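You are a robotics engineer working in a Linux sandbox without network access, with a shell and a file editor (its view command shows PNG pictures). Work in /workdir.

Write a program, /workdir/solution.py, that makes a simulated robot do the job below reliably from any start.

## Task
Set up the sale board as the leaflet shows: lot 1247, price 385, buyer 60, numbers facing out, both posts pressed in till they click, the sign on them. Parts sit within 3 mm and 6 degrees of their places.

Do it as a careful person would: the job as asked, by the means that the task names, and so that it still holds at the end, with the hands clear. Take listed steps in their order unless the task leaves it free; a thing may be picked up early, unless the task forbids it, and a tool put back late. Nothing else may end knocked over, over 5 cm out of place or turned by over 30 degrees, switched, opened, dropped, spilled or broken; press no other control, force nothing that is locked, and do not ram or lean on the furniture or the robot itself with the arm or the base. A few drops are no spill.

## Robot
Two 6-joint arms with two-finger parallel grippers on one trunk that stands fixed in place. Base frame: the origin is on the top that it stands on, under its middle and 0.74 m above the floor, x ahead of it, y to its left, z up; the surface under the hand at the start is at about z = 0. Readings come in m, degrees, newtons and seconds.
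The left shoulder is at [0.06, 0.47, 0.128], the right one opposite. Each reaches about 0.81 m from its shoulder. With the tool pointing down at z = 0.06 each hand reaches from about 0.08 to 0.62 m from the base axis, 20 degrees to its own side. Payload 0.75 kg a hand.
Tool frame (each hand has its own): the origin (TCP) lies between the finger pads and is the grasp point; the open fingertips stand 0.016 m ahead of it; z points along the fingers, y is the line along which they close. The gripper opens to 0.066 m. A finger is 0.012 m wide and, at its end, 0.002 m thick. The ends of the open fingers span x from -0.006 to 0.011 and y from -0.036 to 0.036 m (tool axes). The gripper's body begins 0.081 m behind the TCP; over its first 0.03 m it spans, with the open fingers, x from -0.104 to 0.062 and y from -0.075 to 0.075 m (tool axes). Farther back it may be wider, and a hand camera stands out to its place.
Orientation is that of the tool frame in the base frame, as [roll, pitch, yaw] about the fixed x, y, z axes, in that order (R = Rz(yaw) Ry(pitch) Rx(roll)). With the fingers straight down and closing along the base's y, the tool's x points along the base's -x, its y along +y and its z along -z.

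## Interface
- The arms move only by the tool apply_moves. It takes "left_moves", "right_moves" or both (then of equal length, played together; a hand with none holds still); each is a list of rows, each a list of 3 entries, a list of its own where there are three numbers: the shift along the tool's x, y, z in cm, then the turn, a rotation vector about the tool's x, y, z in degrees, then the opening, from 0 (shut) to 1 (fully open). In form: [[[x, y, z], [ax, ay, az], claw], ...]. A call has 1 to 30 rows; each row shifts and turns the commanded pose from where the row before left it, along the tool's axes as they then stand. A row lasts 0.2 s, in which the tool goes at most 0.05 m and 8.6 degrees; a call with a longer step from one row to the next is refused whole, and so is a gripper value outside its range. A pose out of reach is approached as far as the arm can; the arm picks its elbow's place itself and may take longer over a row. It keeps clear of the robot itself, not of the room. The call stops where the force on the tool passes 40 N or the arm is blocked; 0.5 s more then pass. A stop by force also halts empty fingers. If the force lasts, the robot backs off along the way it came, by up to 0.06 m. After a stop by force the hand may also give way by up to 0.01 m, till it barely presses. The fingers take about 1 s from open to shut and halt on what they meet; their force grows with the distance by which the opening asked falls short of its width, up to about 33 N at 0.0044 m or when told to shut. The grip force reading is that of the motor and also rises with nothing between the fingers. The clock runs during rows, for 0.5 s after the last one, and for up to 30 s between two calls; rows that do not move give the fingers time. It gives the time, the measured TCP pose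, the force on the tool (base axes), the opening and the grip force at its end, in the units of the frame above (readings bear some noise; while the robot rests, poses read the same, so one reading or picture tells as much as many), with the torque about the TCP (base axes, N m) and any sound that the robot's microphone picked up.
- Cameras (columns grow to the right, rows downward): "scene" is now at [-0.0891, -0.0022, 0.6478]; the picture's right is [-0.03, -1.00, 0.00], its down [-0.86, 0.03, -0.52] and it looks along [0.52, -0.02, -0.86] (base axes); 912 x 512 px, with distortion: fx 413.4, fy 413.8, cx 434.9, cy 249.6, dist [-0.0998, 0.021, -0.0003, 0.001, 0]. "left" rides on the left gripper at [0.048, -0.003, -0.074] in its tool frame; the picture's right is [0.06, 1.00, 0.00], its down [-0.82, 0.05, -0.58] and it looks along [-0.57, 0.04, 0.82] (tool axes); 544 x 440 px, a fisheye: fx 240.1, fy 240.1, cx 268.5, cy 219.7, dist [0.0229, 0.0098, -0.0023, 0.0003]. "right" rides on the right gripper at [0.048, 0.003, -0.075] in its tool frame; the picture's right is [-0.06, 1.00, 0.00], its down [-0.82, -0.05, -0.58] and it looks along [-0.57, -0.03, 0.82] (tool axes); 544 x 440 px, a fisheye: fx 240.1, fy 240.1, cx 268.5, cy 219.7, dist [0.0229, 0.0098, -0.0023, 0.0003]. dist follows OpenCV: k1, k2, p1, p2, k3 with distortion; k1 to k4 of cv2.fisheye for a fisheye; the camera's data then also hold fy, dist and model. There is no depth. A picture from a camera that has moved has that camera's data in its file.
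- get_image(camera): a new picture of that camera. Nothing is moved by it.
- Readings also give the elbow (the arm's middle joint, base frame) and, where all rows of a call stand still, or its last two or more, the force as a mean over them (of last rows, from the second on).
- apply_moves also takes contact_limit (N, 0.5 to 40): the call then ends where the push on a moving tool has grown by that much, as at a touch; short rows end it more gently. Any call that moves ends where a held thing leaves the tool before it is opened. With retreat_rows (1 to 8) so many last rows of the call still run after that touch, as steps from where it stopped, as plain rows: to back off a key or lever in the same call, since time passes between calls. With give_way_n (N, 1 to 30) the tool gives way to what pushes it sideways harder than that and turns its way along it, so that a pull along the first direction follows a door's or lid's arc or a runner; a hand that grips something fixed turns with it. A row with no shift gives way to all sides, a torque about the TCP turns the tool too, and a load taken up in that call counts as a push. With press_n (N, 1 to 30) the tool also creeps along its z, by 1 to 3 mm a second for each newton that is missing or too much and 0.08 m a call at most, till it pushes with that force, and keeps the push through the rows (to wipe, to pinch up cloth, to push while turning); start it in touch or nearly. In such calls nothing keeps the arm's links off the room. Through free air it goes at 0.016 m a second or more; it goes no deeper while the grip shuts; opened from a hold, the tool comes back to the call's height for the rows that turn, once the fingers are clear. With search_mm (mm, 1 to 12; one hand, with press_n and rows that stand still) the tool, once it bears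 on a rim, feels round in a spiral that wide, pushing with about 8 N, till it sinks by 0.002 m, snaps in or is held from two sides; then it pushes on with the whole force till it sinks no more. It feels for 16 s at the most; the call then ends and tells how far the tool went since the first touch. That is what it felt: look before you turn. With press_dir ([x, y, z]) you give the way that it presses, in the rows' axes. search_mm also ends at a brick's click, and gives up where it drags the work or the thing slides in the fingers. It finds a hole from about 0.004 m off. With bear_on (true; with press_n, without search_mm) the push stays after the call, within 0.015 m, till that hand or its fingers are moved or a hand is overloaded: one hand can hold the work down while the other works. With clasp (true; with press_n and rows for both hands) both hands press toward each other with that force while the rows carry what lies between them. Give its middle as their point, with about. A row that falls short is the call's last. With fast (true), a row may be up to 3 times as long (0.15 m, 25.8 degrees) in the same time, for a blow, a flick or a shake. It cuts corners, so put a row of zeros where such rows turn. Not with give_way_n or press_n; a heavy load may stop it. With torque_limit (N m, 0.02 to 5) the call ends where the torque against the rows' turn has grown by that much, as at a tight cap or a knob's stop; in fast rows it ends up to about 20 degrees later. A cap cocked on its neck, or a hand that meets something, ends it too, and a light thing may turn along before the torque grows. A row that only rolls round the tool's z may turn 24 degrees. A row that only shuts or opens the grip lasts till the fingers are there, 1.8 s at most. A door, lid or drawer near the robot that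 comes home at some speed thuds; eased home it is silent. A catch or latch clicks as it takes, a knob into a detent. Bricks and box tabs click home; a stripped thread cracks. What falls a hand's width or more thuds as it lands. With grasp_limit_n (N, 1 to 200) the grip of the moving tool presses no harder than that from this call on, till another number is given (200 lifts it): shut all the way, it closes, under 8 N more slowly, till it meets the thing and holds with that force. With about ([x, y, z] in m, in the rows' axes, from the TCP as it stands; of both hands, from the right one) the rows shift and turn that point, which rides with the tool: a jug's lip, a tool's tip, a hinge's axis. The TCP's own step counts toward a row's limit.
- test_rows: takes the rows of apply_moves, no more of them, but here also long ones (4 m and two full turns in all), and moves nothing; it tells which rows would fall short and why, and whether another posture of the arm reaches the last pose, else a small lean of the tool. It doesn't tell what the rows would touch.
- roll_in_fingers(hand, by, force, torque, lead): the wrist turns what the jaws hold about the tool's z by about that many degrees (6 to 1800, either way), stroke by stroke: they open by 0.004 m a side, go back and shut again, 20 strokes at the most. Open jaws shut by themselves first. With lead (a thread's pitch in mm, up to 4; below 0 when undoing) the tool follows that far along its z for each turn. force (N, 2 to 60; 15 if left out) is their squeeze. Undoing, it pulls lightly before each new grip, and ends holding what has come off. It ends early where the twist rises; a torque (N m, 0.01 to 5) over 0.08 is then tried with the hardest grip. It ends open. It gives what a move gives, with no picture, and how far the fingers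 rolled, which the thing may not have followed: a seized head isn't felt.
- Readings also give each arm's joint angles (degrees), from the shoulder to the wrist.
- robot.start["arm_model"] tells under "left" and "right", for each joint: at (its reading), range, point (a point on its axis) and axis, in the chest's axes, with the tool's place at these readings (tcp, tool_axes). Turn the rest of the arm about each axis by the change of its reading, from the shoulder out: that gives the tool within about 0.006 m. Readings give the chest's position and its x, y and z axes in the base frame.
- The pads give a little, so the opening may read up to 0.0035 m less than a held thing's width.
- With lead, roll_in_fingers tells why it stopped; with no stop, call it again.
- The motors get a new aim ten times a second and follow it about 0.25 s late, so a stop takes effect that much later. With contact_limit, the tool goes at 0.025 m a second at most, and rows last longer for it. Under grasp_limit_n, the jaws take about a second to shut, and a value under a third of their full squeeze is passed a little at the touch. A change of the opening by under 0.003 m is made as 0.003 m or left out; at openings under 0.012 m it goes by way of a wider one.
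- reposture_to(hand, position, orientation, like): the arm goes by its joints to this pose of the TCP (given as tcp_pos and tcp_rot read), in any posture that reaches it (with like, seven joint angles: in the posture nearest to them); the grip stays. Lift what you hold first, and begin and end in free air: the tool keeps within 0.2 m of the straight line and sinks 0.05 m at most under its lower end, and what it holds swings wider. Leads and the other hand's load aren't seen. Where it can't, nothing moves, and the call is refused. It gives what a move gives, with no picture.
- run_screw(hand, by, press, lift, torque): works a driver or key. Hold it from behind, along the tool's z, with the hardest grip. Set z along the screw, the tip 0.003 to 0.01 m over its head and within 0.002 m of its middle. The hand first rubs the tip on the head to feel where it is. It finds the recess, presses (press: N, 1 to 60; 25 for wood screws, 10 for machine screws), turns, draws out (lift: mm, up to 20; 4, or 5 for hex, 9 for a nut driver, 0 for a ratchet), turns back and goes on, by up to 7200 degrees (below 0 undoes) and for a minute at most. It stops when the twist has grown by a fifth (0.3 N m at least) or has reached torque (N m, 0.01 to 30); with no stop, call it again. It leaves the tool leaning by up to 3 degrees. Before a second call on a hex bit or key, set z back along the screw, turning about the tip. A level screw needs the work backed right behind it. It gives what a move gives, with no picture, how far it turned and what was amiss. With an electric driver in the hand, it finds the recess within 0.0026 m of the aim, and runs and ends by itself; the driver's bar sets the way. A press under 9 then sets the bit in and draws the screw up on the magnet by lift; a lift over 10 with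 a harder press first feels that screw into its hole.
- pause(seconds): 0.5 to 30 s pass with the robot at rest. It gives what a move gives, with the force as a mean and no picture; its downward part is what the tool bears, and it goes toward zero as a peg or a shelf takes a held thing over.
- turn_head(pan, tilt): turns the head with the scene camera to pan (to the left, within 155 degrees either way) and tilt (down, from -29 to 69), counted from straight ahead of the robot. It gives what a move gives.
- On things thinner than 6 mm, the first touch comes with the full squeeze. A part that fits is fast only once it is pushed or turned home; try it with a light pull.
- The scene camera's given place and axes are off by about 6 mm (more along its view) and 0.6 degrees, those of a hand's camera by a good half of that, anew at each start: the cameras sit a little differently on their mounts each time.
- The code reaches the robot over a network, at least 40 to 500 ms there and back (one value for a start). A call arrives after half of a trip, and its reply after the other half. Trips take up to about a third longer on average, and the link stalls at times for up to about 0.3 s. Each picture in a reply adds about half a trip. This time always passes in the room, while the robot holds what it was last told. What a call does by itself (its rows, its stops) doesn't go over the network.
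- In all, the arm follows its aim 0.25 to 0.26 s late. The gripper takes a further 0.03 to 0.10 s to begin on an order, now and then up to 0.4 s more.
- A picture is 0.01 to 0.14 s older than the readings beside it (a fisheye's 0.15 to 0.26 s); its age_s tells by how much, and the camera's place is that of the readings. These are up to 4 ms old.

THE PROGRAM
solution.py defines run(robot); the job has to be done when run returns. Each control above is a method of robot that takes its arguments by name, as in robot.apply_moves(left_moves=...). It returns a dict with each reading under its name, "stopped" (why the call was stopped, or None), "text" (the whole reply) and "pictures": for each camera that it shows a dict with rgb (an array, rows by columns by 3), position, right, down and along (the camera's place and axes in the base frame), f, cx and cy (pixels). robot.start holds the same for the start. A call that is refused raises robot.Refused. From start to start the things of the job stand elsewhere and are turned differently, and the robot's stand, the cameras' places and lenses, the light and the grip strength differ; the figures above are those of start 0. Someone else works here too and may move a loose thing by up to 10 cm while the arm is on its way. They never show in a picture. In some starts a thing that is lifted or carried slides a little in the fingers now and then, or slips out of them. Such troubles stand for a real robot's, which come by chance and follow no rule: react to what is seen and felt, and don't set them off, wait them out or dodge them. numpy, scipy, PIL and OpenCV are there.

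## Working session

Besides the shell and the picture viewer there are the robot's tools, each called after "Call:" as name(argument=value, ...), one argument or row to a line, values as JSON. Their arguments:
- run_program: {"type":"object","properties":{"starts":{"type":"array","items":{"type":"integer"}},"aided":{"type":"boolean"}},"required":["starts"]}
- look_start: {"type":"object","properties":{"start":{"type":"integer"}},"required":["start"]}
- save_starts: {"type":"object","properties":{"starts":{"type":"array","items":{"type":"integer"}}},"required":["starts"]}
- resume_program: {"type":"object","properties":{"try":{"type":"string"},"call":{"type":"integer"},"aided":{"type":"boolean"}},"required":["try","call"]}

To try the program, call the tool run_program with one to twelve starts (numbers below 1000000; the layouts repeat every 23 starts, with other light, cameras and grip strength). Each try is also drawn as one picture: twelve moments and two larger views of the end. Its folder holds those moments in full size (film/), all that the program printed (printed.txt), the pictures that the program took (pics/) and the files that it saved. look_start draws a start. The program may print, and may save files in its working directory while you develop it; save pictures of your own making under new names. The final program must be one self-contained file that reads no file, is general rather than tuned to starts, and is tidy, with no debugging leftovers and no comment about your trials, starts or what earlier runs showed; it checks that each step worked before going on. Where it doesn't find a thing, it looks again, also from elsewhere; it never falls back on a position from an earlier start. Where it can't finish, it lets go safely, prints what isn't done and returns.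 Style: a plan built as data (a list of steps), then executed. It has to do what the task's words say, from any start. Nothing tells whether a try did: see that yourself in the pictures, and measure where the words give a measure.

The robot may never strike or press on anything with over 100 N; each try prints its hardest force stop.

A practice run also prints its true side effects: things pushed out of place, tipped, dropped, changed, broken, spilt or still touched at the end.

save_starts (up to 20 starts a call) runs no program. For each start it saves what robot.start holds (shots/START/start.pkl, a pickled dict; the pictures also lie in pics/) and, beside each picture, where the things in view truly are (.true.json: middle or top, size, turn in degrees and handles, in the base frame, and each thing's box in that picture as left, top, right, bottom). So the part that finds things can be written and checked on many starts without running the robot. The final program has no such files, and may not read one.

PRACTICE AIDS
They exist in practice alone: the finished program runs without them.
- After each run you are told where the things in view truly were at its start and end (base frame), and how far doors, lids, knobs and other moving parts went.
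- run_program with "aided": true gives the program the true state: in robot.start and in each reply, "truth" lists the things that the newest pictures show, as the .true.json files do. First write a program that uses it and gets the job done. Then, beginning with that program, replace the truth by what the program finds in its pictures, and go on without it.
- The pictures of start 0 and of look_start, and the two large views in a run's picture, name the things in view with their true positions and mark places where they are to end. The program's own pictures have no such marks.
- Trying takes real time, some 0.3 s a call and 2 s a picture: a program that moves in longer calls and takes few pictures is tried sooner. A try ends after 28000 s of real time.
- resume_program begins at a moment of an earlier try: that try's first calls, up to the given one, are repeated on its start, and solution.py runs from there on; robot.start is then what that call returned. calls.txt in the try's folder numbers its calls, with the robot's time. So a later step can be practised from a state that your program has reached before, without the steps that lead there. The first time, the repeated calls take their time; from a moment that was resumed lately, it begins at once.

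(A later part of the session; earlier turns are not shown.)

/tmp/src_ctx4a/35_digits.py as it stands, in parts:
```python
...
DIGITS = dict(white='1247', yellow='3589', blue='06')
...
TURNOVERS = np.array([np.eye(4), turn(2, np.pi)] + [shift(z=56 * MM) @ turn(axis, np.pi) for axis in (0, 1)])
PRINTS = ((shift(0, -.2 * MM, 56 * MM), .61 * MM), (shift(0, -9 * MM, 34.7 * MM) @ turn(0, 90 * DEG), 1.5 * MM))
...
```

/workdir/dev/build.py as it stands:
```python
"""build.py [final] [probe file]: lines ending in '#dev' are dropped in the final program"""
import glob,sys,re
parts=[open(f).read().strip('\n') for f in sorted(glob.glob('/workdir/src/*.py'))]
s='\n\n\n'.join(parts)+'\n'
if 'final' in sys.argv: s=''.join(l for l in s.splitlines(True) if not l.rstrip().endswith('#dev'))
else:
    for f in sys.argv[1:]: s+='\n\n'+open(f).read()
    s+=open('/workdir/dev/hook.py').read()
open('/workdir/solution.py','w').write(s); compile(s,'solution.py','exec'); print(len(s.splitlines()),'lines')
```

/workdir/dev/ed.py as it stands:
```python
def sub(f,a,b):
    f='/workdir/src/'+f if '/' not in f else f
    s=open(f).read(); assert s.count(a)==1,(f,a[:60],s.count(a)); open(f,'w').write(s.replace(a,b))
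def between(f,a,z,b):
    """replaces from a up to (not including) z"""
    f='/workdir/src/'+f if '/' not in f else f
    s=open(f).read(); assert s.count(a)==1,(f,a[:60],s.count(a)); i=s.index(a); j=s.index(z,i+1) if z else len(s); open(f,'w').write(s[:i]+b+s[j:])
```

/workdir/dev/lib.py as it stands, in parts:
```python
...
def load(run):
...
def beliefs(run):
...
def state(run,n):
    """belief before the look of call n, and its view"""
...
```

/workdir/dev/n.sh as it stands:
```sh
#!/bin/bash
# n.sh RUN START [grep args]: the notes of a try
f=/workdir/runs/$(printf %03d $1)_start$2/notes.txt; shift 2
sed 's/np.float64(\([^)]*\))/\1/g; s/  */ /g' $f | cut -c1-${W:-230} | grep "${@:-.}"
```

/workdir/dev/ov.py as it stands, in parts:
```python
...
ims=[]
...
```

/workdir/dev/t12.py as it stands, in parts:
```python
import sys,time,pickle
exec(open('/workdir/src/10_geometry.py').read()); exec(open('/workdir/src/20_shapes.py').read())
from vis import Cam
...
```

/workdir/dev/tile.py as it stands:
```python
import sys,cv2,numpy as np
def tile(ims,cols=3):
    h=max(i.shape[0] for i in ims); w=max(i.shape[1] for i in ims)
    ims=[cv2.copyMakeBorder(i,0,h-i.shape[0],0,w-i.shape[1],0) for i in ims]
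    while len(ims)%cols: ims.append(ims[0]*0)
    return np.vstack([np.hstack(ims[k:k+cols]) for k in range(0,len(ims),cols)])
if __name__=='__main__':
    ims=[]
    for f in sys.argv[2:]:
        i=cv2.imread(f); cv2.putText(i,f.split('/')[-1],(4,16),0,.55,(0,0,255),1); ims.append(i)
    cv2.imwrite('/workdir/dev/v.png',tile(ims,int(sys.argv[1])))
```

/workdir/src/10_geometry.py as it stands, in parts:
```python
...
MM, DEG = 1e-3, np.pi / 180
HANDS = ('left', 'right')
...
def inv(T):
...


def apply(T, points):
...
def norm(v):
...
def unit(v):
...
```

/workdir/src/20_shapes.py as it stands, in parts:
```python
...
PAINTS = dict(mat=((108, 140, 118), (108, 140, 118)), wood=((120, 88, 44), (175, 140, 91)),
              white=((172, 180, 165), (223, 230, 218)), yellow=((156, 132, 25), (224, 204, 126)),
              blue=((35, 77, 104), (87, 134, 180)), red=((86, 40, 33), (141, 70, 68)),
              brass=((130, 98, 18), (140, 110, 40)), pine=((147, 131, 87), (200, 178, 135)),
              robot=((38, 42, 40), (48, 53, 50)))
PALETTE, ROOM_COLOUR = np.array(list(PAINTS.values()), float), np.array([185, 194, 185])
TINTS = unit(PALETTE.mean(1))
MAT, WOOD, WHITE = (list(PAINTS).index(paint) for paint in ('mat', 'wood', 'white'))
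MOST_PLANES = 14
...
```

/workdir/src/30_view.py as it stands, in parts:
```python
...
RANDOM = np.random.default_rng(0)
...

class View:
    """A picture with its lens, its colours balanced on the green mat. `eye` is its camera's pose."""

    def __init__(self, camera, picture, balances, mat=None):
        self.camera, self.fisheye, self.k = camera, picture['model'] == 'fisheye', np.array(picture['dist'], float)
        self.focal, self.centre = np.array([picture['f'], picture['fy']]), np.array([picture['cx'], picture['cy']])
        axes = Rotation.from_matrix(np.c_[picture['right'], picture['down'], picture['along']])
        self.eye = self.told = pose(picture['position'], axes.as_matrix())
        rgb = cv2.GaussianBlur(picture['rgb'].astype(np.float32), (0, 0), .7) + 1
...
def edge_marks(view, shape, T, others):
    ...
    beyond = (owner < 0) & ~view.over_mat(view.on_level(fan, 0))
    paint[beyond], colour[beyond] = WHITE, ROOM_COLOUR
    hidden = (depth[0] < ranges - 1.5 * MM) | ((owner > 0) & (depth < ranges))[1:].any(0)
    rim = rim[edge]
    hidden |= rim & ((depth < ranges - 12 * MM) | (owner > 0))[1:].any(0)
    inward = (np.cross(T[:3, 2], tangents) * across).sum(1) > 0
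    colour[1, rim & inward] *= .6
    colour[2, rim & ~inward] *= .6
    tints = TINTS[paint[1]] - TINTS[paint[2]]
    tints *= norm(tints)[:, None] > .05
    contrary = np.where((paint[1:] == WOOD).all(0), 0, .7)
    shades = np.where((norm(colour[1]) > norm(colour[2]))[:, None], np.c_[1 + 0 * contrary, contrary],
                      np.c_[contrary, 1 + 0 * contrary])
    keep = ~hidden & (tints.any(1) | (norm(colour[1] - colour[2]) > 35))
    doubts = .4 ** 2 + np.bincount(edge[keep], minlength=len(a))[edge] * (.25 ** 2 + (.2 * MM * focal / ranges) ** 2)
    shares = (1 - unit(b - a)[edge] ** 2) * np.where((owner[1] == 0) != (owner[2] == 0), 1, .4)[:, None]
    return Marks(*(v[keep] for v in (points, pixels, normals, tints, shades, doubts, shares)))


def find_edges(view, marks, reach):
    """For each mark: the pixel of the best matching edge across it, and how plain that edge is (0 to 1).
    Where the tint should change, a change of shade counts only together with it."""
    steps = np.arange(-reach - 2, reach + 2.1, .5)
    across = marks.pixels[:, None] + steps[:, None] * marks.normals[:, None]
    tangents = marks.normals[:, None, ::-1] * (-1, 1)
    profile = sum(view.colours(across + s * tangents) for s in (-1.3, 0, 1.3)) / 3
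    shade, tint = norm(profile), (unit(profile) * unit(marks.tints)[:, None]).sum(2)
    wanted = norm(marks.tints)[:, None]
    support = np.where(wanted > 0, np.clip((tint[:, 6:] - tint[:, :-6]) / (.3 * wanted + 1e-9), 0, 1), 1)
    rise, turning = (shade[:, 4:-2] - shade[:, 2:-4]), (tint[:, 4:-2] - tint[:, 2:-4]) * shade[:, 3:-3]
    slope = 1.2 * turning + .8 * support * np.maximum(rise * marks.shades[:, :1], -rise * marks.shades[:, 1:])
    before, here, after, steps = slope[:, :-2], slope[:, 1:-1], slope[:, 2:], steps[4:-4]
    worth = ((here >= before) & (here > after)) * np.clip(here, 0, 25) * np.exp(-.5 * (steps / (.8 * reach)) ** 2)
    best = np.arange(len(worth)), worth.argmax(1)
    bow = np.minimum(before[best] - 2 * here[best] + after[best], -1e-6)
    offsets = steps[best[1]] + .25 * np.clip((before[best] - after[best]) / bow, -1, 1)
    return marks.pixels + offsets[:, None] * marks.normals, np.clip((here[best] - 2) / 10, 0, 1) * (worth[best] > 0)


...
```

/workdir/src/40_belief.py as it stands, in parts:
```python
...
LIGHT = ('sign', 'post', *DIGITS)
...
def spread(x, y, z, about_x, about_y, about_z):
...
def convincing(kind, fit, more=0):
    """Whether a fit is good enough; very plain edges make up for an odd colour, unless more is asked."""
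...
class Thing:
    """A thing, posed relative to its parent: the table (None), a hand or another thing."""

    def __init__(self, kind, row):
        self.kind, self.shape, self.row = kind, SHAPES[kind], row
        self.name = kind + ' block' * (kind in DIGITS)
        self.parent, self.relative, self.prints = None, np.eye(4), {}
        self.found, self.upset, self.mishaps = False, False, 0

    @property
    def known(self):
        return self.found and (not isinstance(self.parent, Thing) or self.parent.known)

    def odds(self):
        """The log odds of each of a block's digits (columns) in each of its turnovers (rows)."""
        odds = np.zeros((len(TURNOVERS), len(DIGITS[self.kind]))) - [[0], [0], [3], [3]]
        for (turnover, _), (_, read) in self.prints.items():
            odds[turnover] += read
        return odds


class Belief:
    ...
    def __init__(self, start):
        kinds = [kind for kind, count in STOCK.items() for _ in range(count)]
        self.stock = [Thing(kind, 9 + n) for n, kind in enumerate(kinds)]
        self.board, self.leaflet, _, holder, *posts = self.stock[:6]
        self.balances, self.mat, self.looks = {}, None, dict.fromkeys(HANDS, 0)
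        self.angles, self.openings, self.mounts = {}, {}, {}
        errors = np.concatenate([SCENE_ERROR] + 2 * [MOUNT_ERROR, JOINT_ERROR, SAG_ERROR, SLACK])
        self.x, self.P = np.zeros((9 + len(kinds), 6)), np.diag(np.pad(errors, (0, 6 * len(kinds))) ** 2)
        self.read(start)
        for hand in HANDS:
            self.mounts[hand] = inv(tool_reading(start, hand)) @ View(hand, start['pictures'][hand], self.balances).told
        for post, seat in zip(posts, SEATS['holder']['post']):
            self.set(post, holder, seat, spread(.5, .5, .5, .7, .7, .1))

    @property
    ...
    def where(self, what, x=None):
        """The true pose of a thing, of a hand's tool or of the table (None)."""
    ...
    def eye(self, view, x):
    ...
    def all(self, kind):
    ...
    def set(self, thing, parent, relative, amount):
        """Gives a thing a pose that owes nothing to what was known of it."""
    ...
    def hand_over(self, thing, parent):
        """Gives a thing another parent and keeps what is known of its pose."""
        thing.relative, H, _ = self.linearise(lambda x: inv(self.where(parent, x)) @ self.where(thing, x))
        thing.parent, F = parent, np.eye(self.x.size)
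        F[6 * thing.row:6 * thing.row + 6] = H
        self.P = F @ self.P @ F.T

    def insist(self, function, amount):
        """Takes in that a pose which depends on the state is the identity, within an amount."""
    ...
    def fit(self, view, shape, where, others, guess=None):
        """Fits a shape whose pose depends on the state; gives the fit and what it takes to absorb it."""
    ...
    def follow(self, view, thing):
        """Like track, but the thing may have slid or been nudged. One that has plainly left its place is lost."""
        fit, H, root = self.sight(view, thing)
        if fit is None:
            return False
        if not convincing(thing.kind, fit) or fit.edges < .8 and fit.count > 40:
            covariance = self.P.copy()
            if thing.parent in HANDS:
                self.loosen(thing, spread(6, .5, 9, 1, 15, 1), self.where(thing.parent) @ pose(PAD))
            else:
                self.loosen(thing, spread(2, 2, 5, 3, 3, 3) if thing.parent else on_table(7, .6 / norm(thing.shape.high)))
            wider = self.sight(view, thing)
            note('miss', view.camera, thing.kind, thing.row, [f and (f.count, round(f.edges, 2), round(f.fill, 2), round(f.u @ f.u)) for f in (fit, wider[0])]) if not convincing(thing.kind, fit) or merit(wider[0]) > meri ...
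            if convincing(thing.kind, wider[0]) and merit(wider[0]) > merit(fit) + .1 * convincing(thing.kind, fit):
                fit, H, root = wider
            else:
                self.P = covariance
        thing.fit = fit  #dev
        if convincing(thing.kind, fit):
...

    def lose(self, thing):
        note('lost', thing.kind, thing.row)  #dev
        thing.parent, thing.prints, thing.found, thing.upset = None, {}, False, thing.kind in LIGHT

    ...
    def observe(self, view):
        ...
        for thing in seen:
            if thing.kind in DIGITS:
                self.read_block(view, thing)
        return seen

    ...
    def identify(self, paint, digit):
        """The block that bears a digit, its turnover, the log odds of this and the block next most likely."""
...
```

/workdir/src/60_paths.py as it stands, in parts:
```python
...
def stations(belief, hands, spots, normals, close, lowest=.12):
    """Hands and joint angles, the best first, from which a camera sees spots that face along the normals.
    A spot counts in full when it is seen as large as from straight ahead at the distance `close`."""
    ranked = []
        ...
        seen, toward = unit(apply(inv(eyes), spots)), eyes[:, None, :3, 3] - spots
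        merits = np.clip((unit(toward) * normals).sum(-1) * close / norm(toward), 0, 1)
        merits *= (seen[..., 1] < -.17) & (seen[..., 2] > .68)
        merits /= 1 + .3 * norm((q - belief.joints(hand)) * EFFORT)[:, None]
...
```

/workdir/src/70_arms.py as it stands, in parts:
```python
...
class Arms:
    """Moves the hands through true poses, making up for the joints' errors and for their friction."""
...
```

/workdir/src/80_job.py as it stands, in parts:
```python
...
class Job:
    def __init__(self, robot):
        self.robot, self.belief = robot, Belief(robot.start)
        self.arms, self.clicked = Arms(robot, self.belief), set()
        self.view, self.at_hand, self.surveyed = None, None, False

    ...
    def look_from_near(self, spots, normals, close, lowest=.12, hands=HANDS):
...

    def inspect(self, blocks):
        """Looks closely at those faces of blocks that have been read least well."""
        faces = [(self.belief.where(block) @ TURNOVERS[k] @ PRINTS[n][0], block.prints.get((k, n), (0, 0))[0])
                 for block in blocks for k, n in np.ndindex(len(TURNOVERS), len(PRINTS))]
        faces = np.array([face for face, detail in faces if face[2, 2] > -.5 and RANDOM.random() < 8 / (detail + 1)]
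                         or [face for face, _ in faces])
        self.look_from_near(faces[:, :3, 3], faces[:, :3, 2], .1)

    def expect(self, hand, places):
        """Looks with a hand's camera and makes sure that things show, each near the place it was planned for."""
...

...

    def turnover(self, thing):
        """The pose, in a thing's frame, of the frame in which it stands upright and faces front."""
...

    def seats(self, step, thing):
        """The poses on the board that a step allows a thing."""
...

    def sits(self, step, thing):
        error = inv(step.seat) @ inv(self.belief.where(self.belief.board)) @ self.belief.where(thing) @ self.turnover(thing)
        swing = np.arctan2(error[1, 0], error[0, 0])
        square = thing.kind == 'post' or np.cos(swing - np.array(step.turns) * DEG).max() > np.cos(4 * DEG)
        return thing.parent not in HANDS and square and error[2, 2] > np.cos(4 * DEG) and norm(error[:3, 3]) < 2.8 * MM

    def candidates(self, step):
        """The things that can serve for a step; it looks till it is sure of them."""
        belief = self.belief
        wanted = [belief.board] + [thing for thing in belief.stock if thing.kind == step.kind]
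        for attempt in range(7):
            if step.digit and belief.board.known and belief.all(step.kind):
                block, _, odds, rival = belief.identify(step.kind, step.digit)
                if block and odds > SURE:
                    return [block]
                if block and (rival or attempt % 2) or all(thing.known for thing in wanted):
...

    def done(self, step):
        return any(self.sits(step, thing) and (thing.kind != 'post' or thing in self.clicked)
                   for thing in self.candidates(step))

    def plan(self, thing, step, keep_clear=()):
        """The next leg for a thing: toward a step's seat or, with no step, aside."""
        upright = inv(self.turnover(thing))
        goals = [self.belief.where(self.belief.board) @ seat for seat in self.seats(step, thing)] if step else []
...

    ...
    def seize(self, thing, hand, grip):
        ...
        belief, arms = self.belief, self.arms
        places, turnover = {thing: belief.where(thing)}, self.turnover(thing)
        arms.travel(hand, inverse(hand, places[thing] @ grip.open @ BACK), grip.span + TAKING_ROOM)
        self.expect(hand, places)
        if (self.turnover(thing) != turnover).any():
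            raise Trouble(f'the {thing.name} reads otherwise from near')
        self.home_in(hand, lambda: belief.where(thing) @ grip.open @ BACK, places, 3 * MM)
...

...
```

View /workdir/dev/v.png

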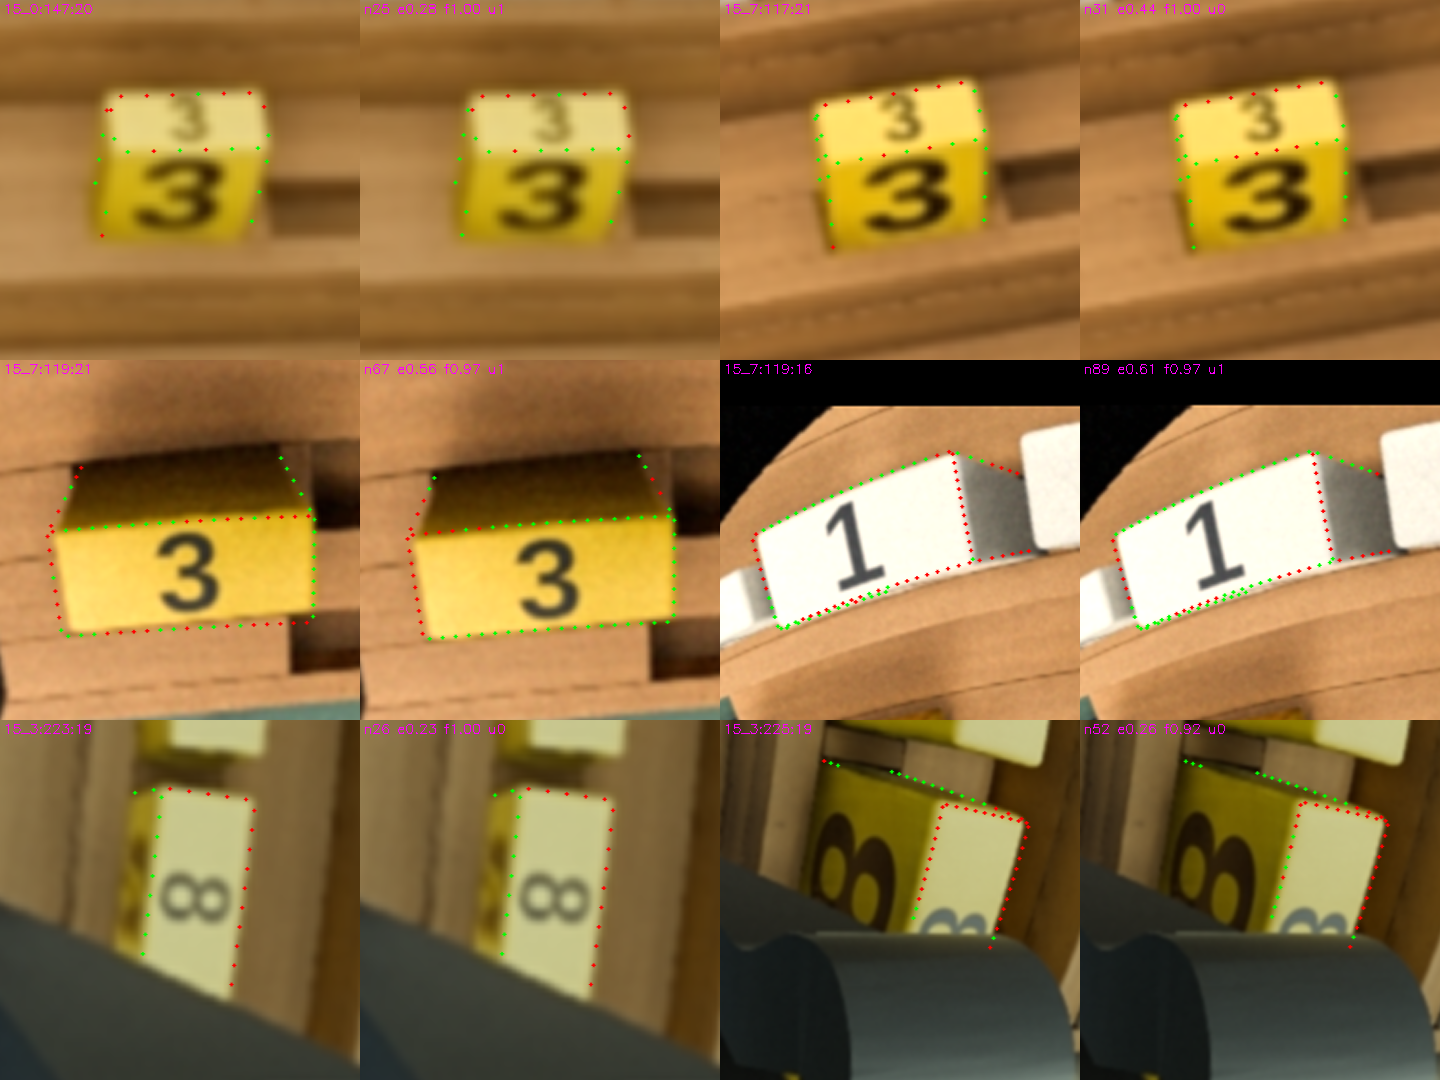

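```bash
cd /workdir/dev && W=150 ./n.sh 15 3 -B3 -m1 TROUBLE; W=150 ./n.sh 15 0 -B3 -m1 TROUBLE; cat > a4.py <<'E'
from lib import *
run='015_start3'
for n in sorted(beliefs(run)[0])[-22::3]:
    b,v=state(run,n); print(n,v.camera,[(t.row,t.parent and 1,t.odds().max(0).round(0),[int(d) for d,_ in t.prints.values()]) for t in b.all('yellow') if t.row==20 or t.row==22],b.identify('yellow','3')[1:3])
E
python a4.py
```

```text
[234 t=512.7] put blue [-1.42 -1.78 -0.56 -1.52 1.12 -0.08]
[239 t=526.2] miss right yellow 19 [(60, 0.03, 0.39, 0), (54, 0.23, 0.75, 13)]
[239 t=526.2] miss right yellow 21 [(54, 0.37, 0.91, 13), (56, 0.51, 0.98, 4)]
[239 t=526.2] TROUBLE there is no place to look from
[187 t=359.3] plan 7.7 [(0, 'r', 172, 6.0), (1, 'r', 22, 1.7)]
[189 t=367.7] miss right yellow 19 [(64, 0.07, 0.94, 0), (67, 1.0, 0.97, 12)]
[189 t=367.7] miss right yellow 20 [(52, 0.18, 0.99, 5), (61, 1.0, 0.99, 16)]
[189 t=367.7] TROUBLE the yellow block has moved
225 left [(20, 1, array([14., 44., 18., 17.]), [38, 38, 15, 15]), (22, None, array([16., 16., 21., 48.]), [8, 8, 30, 29, 11, 10])] (1, np.float64(45.46737394974045))
237 scene [(20, 1, array([14., 44., 18., 17.]), [38, 38, 15, 15]), (22, None, array([16., 16., 21., 48.]), [8, 8, 30, 29, 11, 10])] (1, np.float64(4.019571569775394))
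243 right [(20, 1, array([14., 44., 18., 17.]), [38, 38, 15, 15]), (22, None, array([16., 16., 21., 48.]), [8, 8, 30, 29, 11, 10])] (1, np.float64(4.019571569775394))
248 right [(20, 1, array([14., 44., 18., 17.]), [38, 38, 15, 15, 38, 25]), (22, None, array([16., 16., 21., 48.]), [8, 8, 30, 29, 11, 10])] (1, np.float64(4.019571569775394))
254 scene [(20, 1, array([14., 44., 18., 17.]), [38, 38, 15, 15, 38, 25]), (22, None, array([16., 16., 21., 48.]), [8, 8, 30, 29, 11, 10])] (1, np.float64(4.019571569775394))
257 scene [(20, 1, array([14., 44., 18., 17.]), [38, 38, 15, 15, 38, 25]), (22, None, array([16., 16., 21., 48.]), [8, 8, 30, 29, 11, 10])] (1, np.float64(4.019571569775394))
261 left [(20, 1, array([14., 44., 18., 17.]), [38, 38, 15, 15, 38, 25]), (22, None, array([16., 16., 21., 48.]), [8, 8, 30, 29, 11, 10])] (1, np.float64(4.019571569775394))
267 left [(20, 1, array([14., 44., 18., 17.]), [38, 38, 15, 15, 38, 25]), (22, None, array([16., 16., 21., 48.]), [8, 8, 30, 29, 11, 10])] (1, np.float64(4.019571569775394))
```

```bash
cd /workdir/dev && python - <<'E'
from ed import *
sub('20_shapes.py',"TINTS = unit(PALETTE.mean(1))\n","")
f='30_view.py'
sub(f,'''class View:''','''def tint_change(one, other):
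    """The change of tint between two paints, along the direction that their own variation disturbs least."""
    tints = unit(np.array([one, other]))
    own, change = (tints[:, 1] - tints[:, 0]) / 2, (tints[0] - tints[1]).mean(0)
    way = unit(np.linalg.solve(own.T @ own + .02 ** 2 * np.eye(3), change))
    return way * (way @ change) * (way @ change > .05)


TINT_CHANGES = np.array([[tint_change(one, other) for other in PALETTE] for one in PALETTE])


class View:''')
sub(f,'''    tints = TINTS[paint[1]] - TINTS[paint[2]]
    tints *= norm(tints)[:, None] > .05
    contrary = np.where((paint[1:] == WOOD).all(0), 0, .7)
    shades = np.where((norm(colour[1]) > norm(colour[2]))[:, None], np.c_[1 + 0 * contrary, contrary],
                      np.c_[contrary, 1 + 0 * contrary])
''','''    tints, rises = TINT_CHANGES[paint[1], paint[2]], norm(colour[1]) > norm(colour[2])
    shades = np.maximum(np.c_[rises, ~rises], .7 * (paint[1:] != WOOD).any(0)[:, None])
''')
between(f,"    shade, tint = norm(profile)","    before, here, after, steps",'''    tint, wanted = (unit(profile) * unit(marks.tints)[:, None]).sum(2), norm(marks.tints)[:, None]
    change, rise = profile[:, 4:-2] - profile[:, 2:-4], norm(profile[:, 4:-2]) - norm(profile[:, 2:-4])
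    tinted = norm(change) * np.clip((tint[:, 6:] - tint[:, :-6]) / (.35 * wanted + 1e-9), 0, 1)
    slope = .85 * np.where(wanted > 0, tinted, np.maximum(rise * marks.shades[:, :1], -rise * marks.shades[:, 1:]))
''')
sub(f,"    Where the tint should change, a change of shade counts only together with it.","    Where the tint should change, an edge counts only as far as it does.")
f='40_belief.py'
sub(f,"self.found, self.upset, self.mishaps = False, False, 0","self.found = self.upset = self.snug = False\n        self.mishaps = 0")
sub(f,'''    """A thing, posed relative to its parent: the table (None), a hand or another thing."""''','''    """A thing, posed relative to its parent: the table (None), a hand or another thing.
    It is upset once it may lie anyhow, and snug while it is sure to sit in a seat of its parent."""''')
sub(f,'''            self.set(post, holder, seat, spread(.5, .5, .5, .7, .7, .1))
''','''            self.set(post, holder, seat, spread(.7, .7, .5, 1, 1, .1))
            post.snug = True
''')
sub(f,"        thing.parent, F = parent, np.eye(self.x.size)\n","        thing.parent, thing.snug, F = parent, False, np.eye(self.x.size)\n")
sub(f,"        if not convincing(thing.kind, fit) or fit.edges < .8 and fit.count > 40:\n","        if not thing.snug and (not convincing(thing.kind, fit) or fit.edges < .8 and fit.count > 40):\n")
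sub(f,"thing.parent, thing.prints, thing.found, thing.upset = None, {}, False, thing.kind in LIGHT","thing.parent, thing.prints, thing.upset = None, {}, thing.kind in LIGHT\n        thing.found = thing.snug = False")
sub(f,"            if thing.kind in DIGITS:\n                self.read_block","            if thing.kind in DIGITS and not thing.snug:\n                self.read_block")
f='80_job.py'
between(f,"    def turnover(self","    def seats(",'''    def reading(self, thing):
        """A block's likeliest digit and turnover."""
        for digit in DIGITS.get(thing.kind, ()):
            block, turnover, _, _ = self.belief.identify(thing.kind, digit)
            if block is thing:
                return digit, turnover
        return None, thing.odds().max(1).argmax() if thing.kind in DIGITS else 0

    def turnover(self, thing):
        """The pose, in a thing's frame, of the frame in which it stands upright and faces front."""
        return TURNOVERS[self.reading(thing)[1]]

''')
between(f,"    def sits(self","    def candidates(",'''    def sits(self, step, thing):
        """Whether a thing is down in the seat of a step; from then on it is known to be there."""
        belief, seats = self.belief, np.array(self.seats(step, thing))
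        errors = apply(inv(belief.where(belief.board)) @ belief.where(thing) - seats, np.vstack(thing.shape.corners))
        errors = (abs(errors) / (5 * MM, 5 * MM, 3 * MM)).max((1, 2))
        if thing.parent in HANDS or errors.min() > 1:
            return False
        if not thing.snug:
            belief.hand_over(thing, belief.board)
            belief.insist(lambda x: inv(belief.where(belief.board, x) @ seats[errors.argmin()]) @ belief.where(thing, x),
                          spread(.5, .5, .4, 1.2, .018 / thing.shape.high[0], .03 / thing.shape.high[0]))
            thing.snug = True
        return True

''')
between(f,"    def done(self","    def plan(",'''    def done(self, step):
        thing = self.placed.get(step.name)
        if not (thing and thing.known and thing.snug):
            thing = self.placed[step.name] = next((thing for thing in self.candidates(step) if self.sits(step, thing)), None)
        return thing is not None and (thing.kind != 'post' or thing in self.clicked)

''')
sub(f,"self.arms, self.clicked = Arms(robot, self.belief), set()","self.arms, self.placed, self.clicked = Arms(robot, self.belief), {}, set()")
sub(f,'''        places, turnover = {thing: belief.where(thing)}, self.turnover(thing)
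''','''        places, reading = {thing: belief.where(thing)}, self.reading(thing)
''')
sub(f,"        if (self.turnover(thing) != turnover).any():\n","        if self.reading(thing) != reading:\n")
between(f,"    def inspect(","    def expect(",'''    def inspect(self, blocks):
        """Looks closely at blocks, most of all at the faces that have been read least well."""
        keys = [(block, k, n) for block in blocks for k, n in np.ndindex(len(TURNOVERS), len(PRINTS))]
        faces = np.array([self.belief.where(block) @ TURNOVERS[k] @ PRINTS[n][0] for block, k, n in keys])
        needs = np.array([RANDOM.uniform(4, 8) / (8 + block.prints.get((k, n), (0, 0))[0]) for block, k, n in keys])
        self.look_from_near(faces[:, :3, 3], faces[:, :3, 2] * needs[:, None], .1)

''')
sub('60_paths.py','''        merits = np.clip((unit(toward) * normals).sum(-1) * close / norm(toward), 0, 1)
''','''        merits = np.clip((unit(toward) * normals).sum(-1) * close / norm(toward), 0, norm(normals))
''')
sub('60_paths.py','A spot counts in full when it is seen as large as from straight ahead at the distance `close`.','A spot counts by its normal\'s length, in full when it is seen as large as from straight ahead at `close`.')
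E
python - <<'E'
from lib import *
print(list(PAINTS)); print((norm(TINT_CHANGES)*100).round().astype(int)); print(TINT_CHANGES[3,1],TINT_CHANGES[6,1],TINT_CHANGES[2,1])
E
export OMP_NUM_THREADS=1 OPENBLAS_NUM_THREADS=1; python ev.py new 15_0 15_3 14_7 14_0
```

```text
['mat', 'wood', 'white', 'yellow', 'blue', 'red', 'brass', 'pine', 'robot']
[[ 0 21  9 15 23 37 29 20  7]
 [21  0 21  8 36 19  9  8 22]
 [ 9 21  0 10 23 30 27 15  0]
 [15  8 10  0 24 27  5  6 11]
 [23 36 23 24  0 56 46 40 20]
 [37 19 30 27 56  0 25 24 32]
 [29  9 27  5 46 25  0 20 29]
 [20  8 15  6 40 24 20  0 17]
 [ 7 22  0 11 20 32 29 17  0]]
[-0.05  0.06 -0.01] [-0.03  0.07 -0.04] [-0.21 -0.01  0.04]
157 s
blue    board        n   8 wider  0 fail  0 edges [0.77 0.84 0.95] fill [0.75 0.77 0.93] neg 0/6 [0.14 0.37]
blue    hand         n   5 wider  0 fail  0 edges [0.71 0.72 0.84] fill [0.78 0.8  0.87] neg 0/0 
blue    mat          n  78 wider  1 fail  0 edges [0.63 0.75 0.93] fill [0.63 0.66 0.8 ] neg 2/50 [0.18 0.53]
blue    mat    scene n 110 wider  0 fail  0 edges [0.87 0.87 1.  ] fill [0.72 0.75 0.95] neg 2/76 [0.22 0.39]
board   lost   scene n   1 wider  0 fail  1 edges [0. 0. 0.] fill [0.26 0.26 0.26] neg 0/0 
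board   mat          n 165 wider  0 fail  0 edges [0.76 0.88 0.97] fill [0.75 0.82 0.97] neg 0/0 
board   mat    scene n  60 wider  0 fail  0 edges [0.94 0.95 0.97] fill [0.92 0.92 0.94] neg 0/0 
holder  mat          n  27 wider  1 fail  0 edges [0.89 0.9  1.  ] fill [0.94 0.96 0.99] neg 0/19 [0.23 0.45]
holder  mat    scene n  61 wider  0 fail  0 edges [0.94 0.94 1.  ] fill [0.96 0.98 0.99] neg 0/48 [0.32 0.44]
leaflet mat    scene n  60 wider  0 fail  0 edges [0.55 0.61 0.91] fill [0.67 0.69 0.76] neg 1/52 [0.2 0.4]
post    holder       n  19 wider  0 fail  0 edges [0.57 0.64 0.88] fill [0.74 0.94 0.99] neg 7/14 [0.55 0.92]
post    holder scene n 121 wider  0 fail 14 edges [0.49 0.49 0.87] fill [0.79 0.9  0.96] neg 27/94 [0.24 0.92]
sign    mat          n  45 wider  0 fail  0 edges [0.82 0.89 1.  ] fill [0.29 0.45 0.63] neg 11/37 [0.39 1.  ]
sign    mat    scene n  61 wider  0 fail  0 edges [0.9  0.94 0.95] fill [0.43 0.45 0.53] neg 0/56 [0.23 0.37]
white   board        n 119 wider  4 fail  2 edges [0.68 0.88 1.  ] fill [0.25 0.41 0.83] neg 12/85 [0.22 1.  ]
white   board  scene n 173 wider  0 fail  0 edges [0.73 0.77 0.91] fill [0.82 0.85 0.95] neg 76/161 [0.56 1.  ]
white   hand         n  46 wider  4 fail  0 edges [0.75 0.8  0.9 ] fill [0.86 0.89 0.95] neg 0/0 
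white   mat          n 183 wider  4 fail  0 edges [0.76 0.82 0.93] fill [0.43 0.59 0.95] neg 4/155 [0.14 0.46]
white   mat    scene n  59 wider  0 fail  1 edges [0.71 0.86 0.94] fill [0.9  0.95 0.99] neg 0/44 [0.21 0.45]
yellow  board        n  42 wider 10 fail 12 edges [0.   0.04 0.85] fill [0.4  0.7  0.98] neg 0/17 [0.18 0.37]
yellow  board  scene n  53 wider  4 fail  0 edges [0.58 0.66 0.81] fill [0.85 0.91 0.98] neg 4/35 [0.27 0.84]
yellow  hand         n  31 wider 10 fail  0 edges [0.56 0.58 0.65] fill [0.96 0.97 0.99] neg 0/0 
yellow  mat          n 189 wider  1 fail  1 edges [0.76 0.85 0.97] fill [0.8  0.94 0.99] neg 8/132 [0.18 0.55]
yellow  mat    scene n 172 wider  0 fail  0 edges [0.83 0.87 0.96] fill [0.99 0.99 1.  ] neg 8/117 [0.24 0.58]
```

```bash
cd /workdir/dev && cat > worst.py <<'E'
import pickle,sys,subprocess
R=pickle.load(open('/tmp/ev_new.pkl','rb')); args=[]
for spec in sys.argv[1:]:
    k,p,sc,n=spec.split(','); S=sorted([r for r in R if r[3]==k and r[5]==p and (r[2]=='scene')==(sc=='s')],key=lambda r:r[8]); seen=set()
    for r in S:
        if (r[0],r[4]) in seen: continue
        seen.add((r[0],r[4])); args.append('%d_%s:%d:%d'%(int(r[0][:3]),r[0][9:],r[1],r[4]))
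        if len(seen)==int(n): break
subprocess.run(['python','ov.py']+args)
E
python worst.py yellow,hand,h,4 post,holder,s,1 post,holder,h,1
```

```text
(no output)
```

View /workdir/dev/v.png

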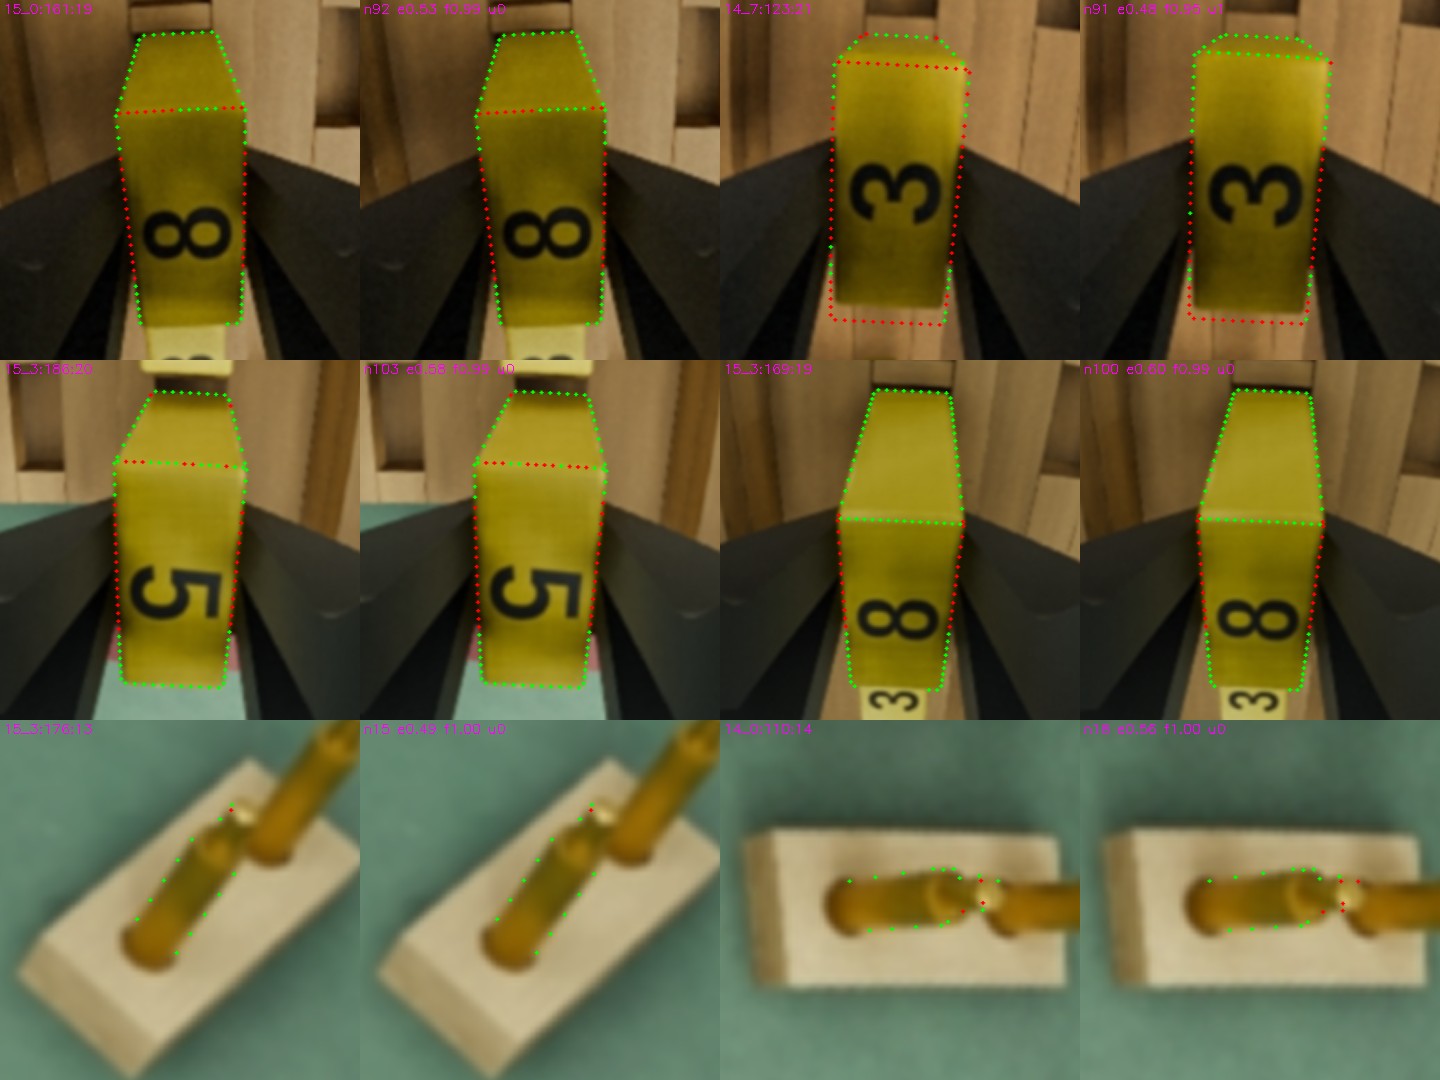

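```bash
cd /workdir/dev && python - <<'E'
from ed import *
between('30_view.py','def tint_change','TINT_CHANGES =','''def tint_change(one, other):
    """The least change of tint between two paints, or none if it is too slight to tell."""
    changes = (unit(np.linspace(*one, 20))[:, None] - unit(np.linspace(*other, 20))).reshape(-1, 3)
    return changes[norm(changes).argmin()] * (norm(changes).min() > .04)


''')
E
python - <<'E'
from lib import *
print((norm(TINT_CHANGES)*100).round().astype(int)); print(TINT_CHANGES[3,1],TINT_CHANGES[6,1],TINT_CHANGES[2,1])
E
export OMP_NUM_THREADS=1 OPENBLAS_NUM_THREADS=1; python ev.py new 15_0 15_3 14_7 14_0 | cut -c1-75
```

```text
[[ 0 29  9 25 26 43 43 20  7]
 [29  0 23  6 52 19  7  6 26]
 [ 9 23  0 20 29 35 38 14  0]
 [25  6 20  0 49 26  5  0 23]
 [26 52 29 49  0 60 67 43 26]
 [43 19 35 26 60  0 25 24 38]
 [43  7 38  5 67 25  0 20 42]
 [20  6 14  0 43 24 20  0 17]
 [ 7 26  0 23 26 38 42 17  0]]
[-0.03  0.05 -0.01] [-0.01  0.04 -0.06] [-0.15  0.02  0.18]
144 s
blue    board        n   8 wider  0 fail  0 edges [0.77 0.84 0.93] fill [0.
blue    hand         n   5 wider  0 fail  0 edges [0.82 0.82 0.9 ] fill [0.
blue    mat          n  78 wider  0 fail  0 edges [0.62 0.75 0.93] fill [0.
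blue    mat    scene n 110 wider  0 fail  0 edges [0.87 0.87 1.  ] fill [0.
board   lost   scene n   1 wider  0 fail  1 edges [0.01 0.01 0.01] fill [0.
board   mat          n 165 wider  0 fail  0 edges [0.69 0.88 0.97] fill [0.
board   mat    scene n  60 wider  0 fail  0 edges [0.94 0.95 0.97] fill [0.
holder  mat          n  27 wider  1 fail  0 edges [0.87 0.91 1.  ] fill [0.
holder  mat    scene n  61 wider  0 fail  0 edges [0.94 0.94 1.  ] fill [0.
leaflet mat    scene n  60 wider  0 fail  0 edges [0.55 0.61 0.91] fill [0.
post    holder       n  19 wider  0 fail  0 edges [0.61 0.66 0.87] fill [0.
post    holder scene n 121 wider  0 fail 14 edges [0.49 0.49 0.94] fill [0.
sign    mat          n  46 wider  0 fail  0 edges [0.82 0.88 1.  ] fill [0.
sign    mat    scene n  61 wider  0 fail  0 edges [0.9  0.94 0.95] fill [0.
white   board        n 120 wider  8 fail  2 edges [0.68 0.9  1.  ] fill [0.
white   board  scene n 173 wider  0 fail  0 edges [0.73 0.77 0.91] fill [0.
white   hand         n  46 wider  5 fail  0 edges [0.77 0.8  0.9 ] fill [0.
white   lost   scene n   1 wider  0 fail  1 edges [0.33 0.33 0.33] fill [0.
white   mat          n 183 wider  4 fail  0 edges [0.76 0.82 0.93] fill [0.
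white   mat    scene n  58 wider  0 fail  0 edges [0.84 0.89 0.94] fill [0.
yellow  board        n  42 wider 10 fail 12 edges [0.   0.04 0.86] fill [0.
yellow  board  scene n  53 wider  4 fail  0 edges [0.61 0.68 0.82] fill [0.
yellow  hand         n  31 wider  7 fail  0 edges [0.78 0.79 0.86] fill [0.
yellow  mat          n 189 wider  2 fail  0 edges [0.73 0.84 0.96] fill [0.
yellow  mat    scene n 172 wider  0 fail  0 edges [0.82 0.84 0.96] fill [0.
```

```bash
cd /workdir && python dev/build.py
```

```text
1895 lines
```

Call:
run_program(
  starts=[0,3,7],
  aided=true,
)

```text
start 0: the program ran to its end; ended at 776 s after 398 calls; force stops 0; side effects: none; picture: runs/016_start0/film.png
truly, at the start (base frame, m): stepped board middle [0.318, -0.094, 0.066], turned -90.0 degrees; figure three block middle [0.132, -0.076, 0.028], turned 142.0 degrees; figure one block middle [0.024, 0.105, 0.028], turned -144.0 degrees; figure zero block middle [0.242, 0.221, 0.028], turned 148.0 degrees; figure seven block middle [0.555, 0.131, 0.028], turned -82.0 degrees; figure five block middle [0.134, 0.121, 0.028], turned 92.0 degrees; figure four block middle [0.503, -0.132, 0.028], turned 8.0 degrees; figure six block middle [0.222, -0.466, 0.028], turned 2.0 degrees; figure eight block middle [0.173, -0.315, 0.028], turned 134.0 degrees; figure two block middle [0.355, -0.308, 0.028], turned 17.0 degrees; red sign middle [0.365, 0.381, 0.025], turned 151.0 degrees; brass post middle [0.443, -0.434, 0.052], turned -106.0 degrees; brass post middle [0.427, -0.487, 0.052], turned -106.0 degrees; post holder middle [0.435, -0.46, 0.012], turned -106.0 degrees; outer cheek middle [0.362, 0.653, 0.015], turned -90.0 degrees; leaflet middle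 [0.605, -0.39, 0.133], turned -86.0 degrees
truly, at the end (base frame, m): stepped board middle [0.318, -0.094, 0.066], turned -90.0 degrees; figure three block middle [0.295, -0.118, 0.074], turned -90.0 degrees; figure one block middle [0.35, -0.071, 0.112], turned -89.0 degrees; figure zero block middle [0.238, -0.216, 0.036], turned -90.0 degrees; figure seven block middle [0.35, -0.215, 0.112], turned -90.0 degrees; figure five block middle [0.295, -0.215, 0.074], turned -90.0 degrees; figure four block middle [0.35, -0.167, 0.112], turned -90.0 degrees; figure six block middle [0.239, -0.168, 0.036], turned -89.0 degrees; figure eight block middle [0.294, -0.168, 0.074], turned -89.0 degrees; figure two block middle [0.351, -0.118, 0.112], turned -90.0 degrees; red sign middle [0.365, 0.381, 0.025], turned 151.0 degrees; brass post middle [0.46, 0.174, 0.007], turned -36.0 degrees; brass post middle [0.555, 0.031, 0.007], turned 94.0 degrees; dome nut middle [0.135, 0.585, 0.011], turned -56.0 degrees; middle cheek middle [0.265, 0.659, 0.014], turned -90.0 degrees; post holder middle [0.435, -0.46, 0.012], turned -106.0 degrees
At the left post: the post does not show where it should.
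At the left post: the post does not go in.
At the left post: the post does not show where it should.
At the left post: the post does not show where it should.
At the left post: the left post is out of reach.
At the left post: the left post is out of reach.
At the left post: the left post is out of reach.
At the left post: the left post is out of reach.
Not done: the left post, the right post, the sign.
calls 399 pictures 150 t 754.1 cpu 113

start 3: the program ran to its end; ended at 712 s after 349 calls; force stops 0; side effects: none; picture: runs/016_start3/film.png
truly, at the start (base frame, m): stepped board middle [0.39, -0.041, 0.066], turned 93.0 degrees; figure three block middle [0.228, 0.394, 0.028], turned 130.0 degrees; figure one block middle [0.139, 0.083, 0.028], turned 103.0 degrees; figure zero block middle [0.487, 0.327, 0.028], turned -52.0 degrees; figure seven block middle [0.189, 0.038, 0.028], turned 142.0 degrees; figure five block middle [0.487, 0.273, 0.028], turned -16.0 degrees; figure four block middle [0.099, 0.057, 0.028], turned -84.0 degrees; figure six block middle [0.419, -0.418, 0.028], turned -171.0 degrees; figure eight block middle [0.128, -0.202, 0.028], turned -67.0 degrees; figure two block middle [0.196, -0.226, 0.028], turned -45.0 degrees; red sign middle [0.398, 0.162, 0.025], turned -1.0 degrees; brass post middle [0.249, -0.335, 0.052], turned -55.0 degrees; brass post middle [0.281, -0.38, 0.052], turned -55.0 degrees; post holder middle [0.265, -0.358, 0.012], turned -55.0 degrees; figure nine block middle [0.305, 0.273, 0.028], turned -87.0 degrees; leaflet middle [0.622, -0.402, 0.133], turned -92.0 degrees
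truly, at the end (base frame, m): stepped board middle [0.388, -0.039, 0.066], turned 93.0 degrees; figure three block middle [0.41, -0.012, 0.074], turned 94.0 degrees; figure one block middle [0.357, -0.064, 0.112], turned 93.0 degrees; figure zero block middle [0.461, 0.087, 0.036], turned 93.0 degrees; figure seven block middle [0.348, 0.08, 0.112], turned 93.0 degrees; figure five block middle [0.405, 0.084, 0.074], turned 93.0 degrees; figure four block middle [0.352, 0.032, 0.112], turned 93.0 degrees; figure six block middle [0.463, 0.039, 0.036], turned 93.0 degrees; figure eight block middle [0.407, 0.036, 0.074], turned 93.0 degrees; figure two block middle [0.354, -0.016, 0.112], turned 93.0 degrees; red sign middle [0.303, -0.043, 0.173], turned 93.0 degrees; brass post middle [0.311, -0.163, 0.121], turned 3.0 degrees; brass post middle [0.297, 0.076, 0.121], turned -43.0 degrees; post holder middle [0.265, -0.358, 0.012], turned -55.0 degrees; figure nine block middle [0.305, 0.273, 0.028], turned -87.0 degrees; dome nut middle [0.135, 0.635, 0.011], turned -56.0 degrees
At the right post: the post does not show where it should.
At the right post: the post does not show where it should.
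The sale board is set up.
calls 350 pictures 129 t 711.1 cpu 73

start 7: the program ran to its end; ended at 823 s after 386 calls; force stops 0; side effects: none; picture: runs/016_start7/film.png
truly, at the start (base frame, m): stepped board middle [0.296, -0.059, 0.066], turned -90.0 degrees; figure three block middle [0.371, 0.334, 0.028], turned -42.0 degrees; figure one block middle [0.141, 0.26, 0.028], turned 124.0 degrees; figure zero block middle [0.272, 0.18, 0.028], turned -73.0 degrees; figure seven block middle [0.484, -0.08, 0.028], turned 142.0 degrees; figure five block middle [0.254, 0.381, 0.028], turned 144.0 degrees; figure four block middle [0.156, -0.097, 0.028], turned 74.0 degrees; figure six block middle [0.167, -0.302, 0.028], turned 19.0 degrees; figure eight block middle [0.278, -0.255, 0.028], turned 60.0 degrees; figure two block middle [0.31, -0.484, 0.028], turned -115.0 degrees; red sign middle [0.523, 0.232, 0.025], turned -66.0 degrees; brass post middle [0.377, -0.383, 0.052], turned -88.0 degrees; brass post middle [0.379, -0.439, 0.052], turned -88.0 degrees; post holder middle [0.378, -0.411, 0.012], turned -88.0 degrees; leaflet middle [0.577, -0.384, 0.133], turned -91.0 degrees; figure nine block middle [0.305, 0.273, 0.028], turned -87.0 degrees
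truly, at the end (base frame, m): stepped board middle [0.296, -0.059, 0.066], turned -90.0 degrees; figure three block middle [0.271, -0.083, 0.074], turned -90.0 degrees; figure one block middle [0.327, -0.035, 0.112], turned -90.0 degrees; figure zero block middle [0.216, -0.181, 0.036], turned -90.0 degrees; figure seven block middle [0.328, -0.18, 0.112], turned -90.0 degrees; figure five block middle [0.273, -0.18, 0.074], turned -90.0 degrees; figure four block middle [0.328, -0.132, 0.112], turned -90.0 degrees; figure six block middle [0.216, -0.132, 0.036], turned -90.0 degrees; figure eight block middle [0.272, -0.132, 0.074], turned -89.0 degrees; figure two block middle [0.328, -0.084, 0.112], turned -90.0 degrees; red sign middle [0.523, 0.232, 0.025], turned -66.0 degrees; brass post middle [0.334, -0.324, 0.048], turned 3.0 degrees; brass post middle [0.447, 0.012, 0.048], turned 127.0 degrees; post holder middle [0.378, -0.411, 0.012], turned -88.0 degrees; figure nine block middle [0.305, 0.273, 0.028], turned -87.0 degrees; plate rest middle [0.315, 0.705, 0.006], turned -90.0 degrees
At the left post: the right hand does not get to its place.
At the left post: the post does not show where it should.
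At the left post: the post does not show where it should.
At the left post: the post does not go in.
At the left post: the post does not show where it should.
At the left post: the post does not show where it should.
At the left post: the post has turned in the fingers.
At the left post: the post does not go in.
Not done: the left post, the right post, the sign.
calls 387 pictures 145 t 822.8 cpu 80
```

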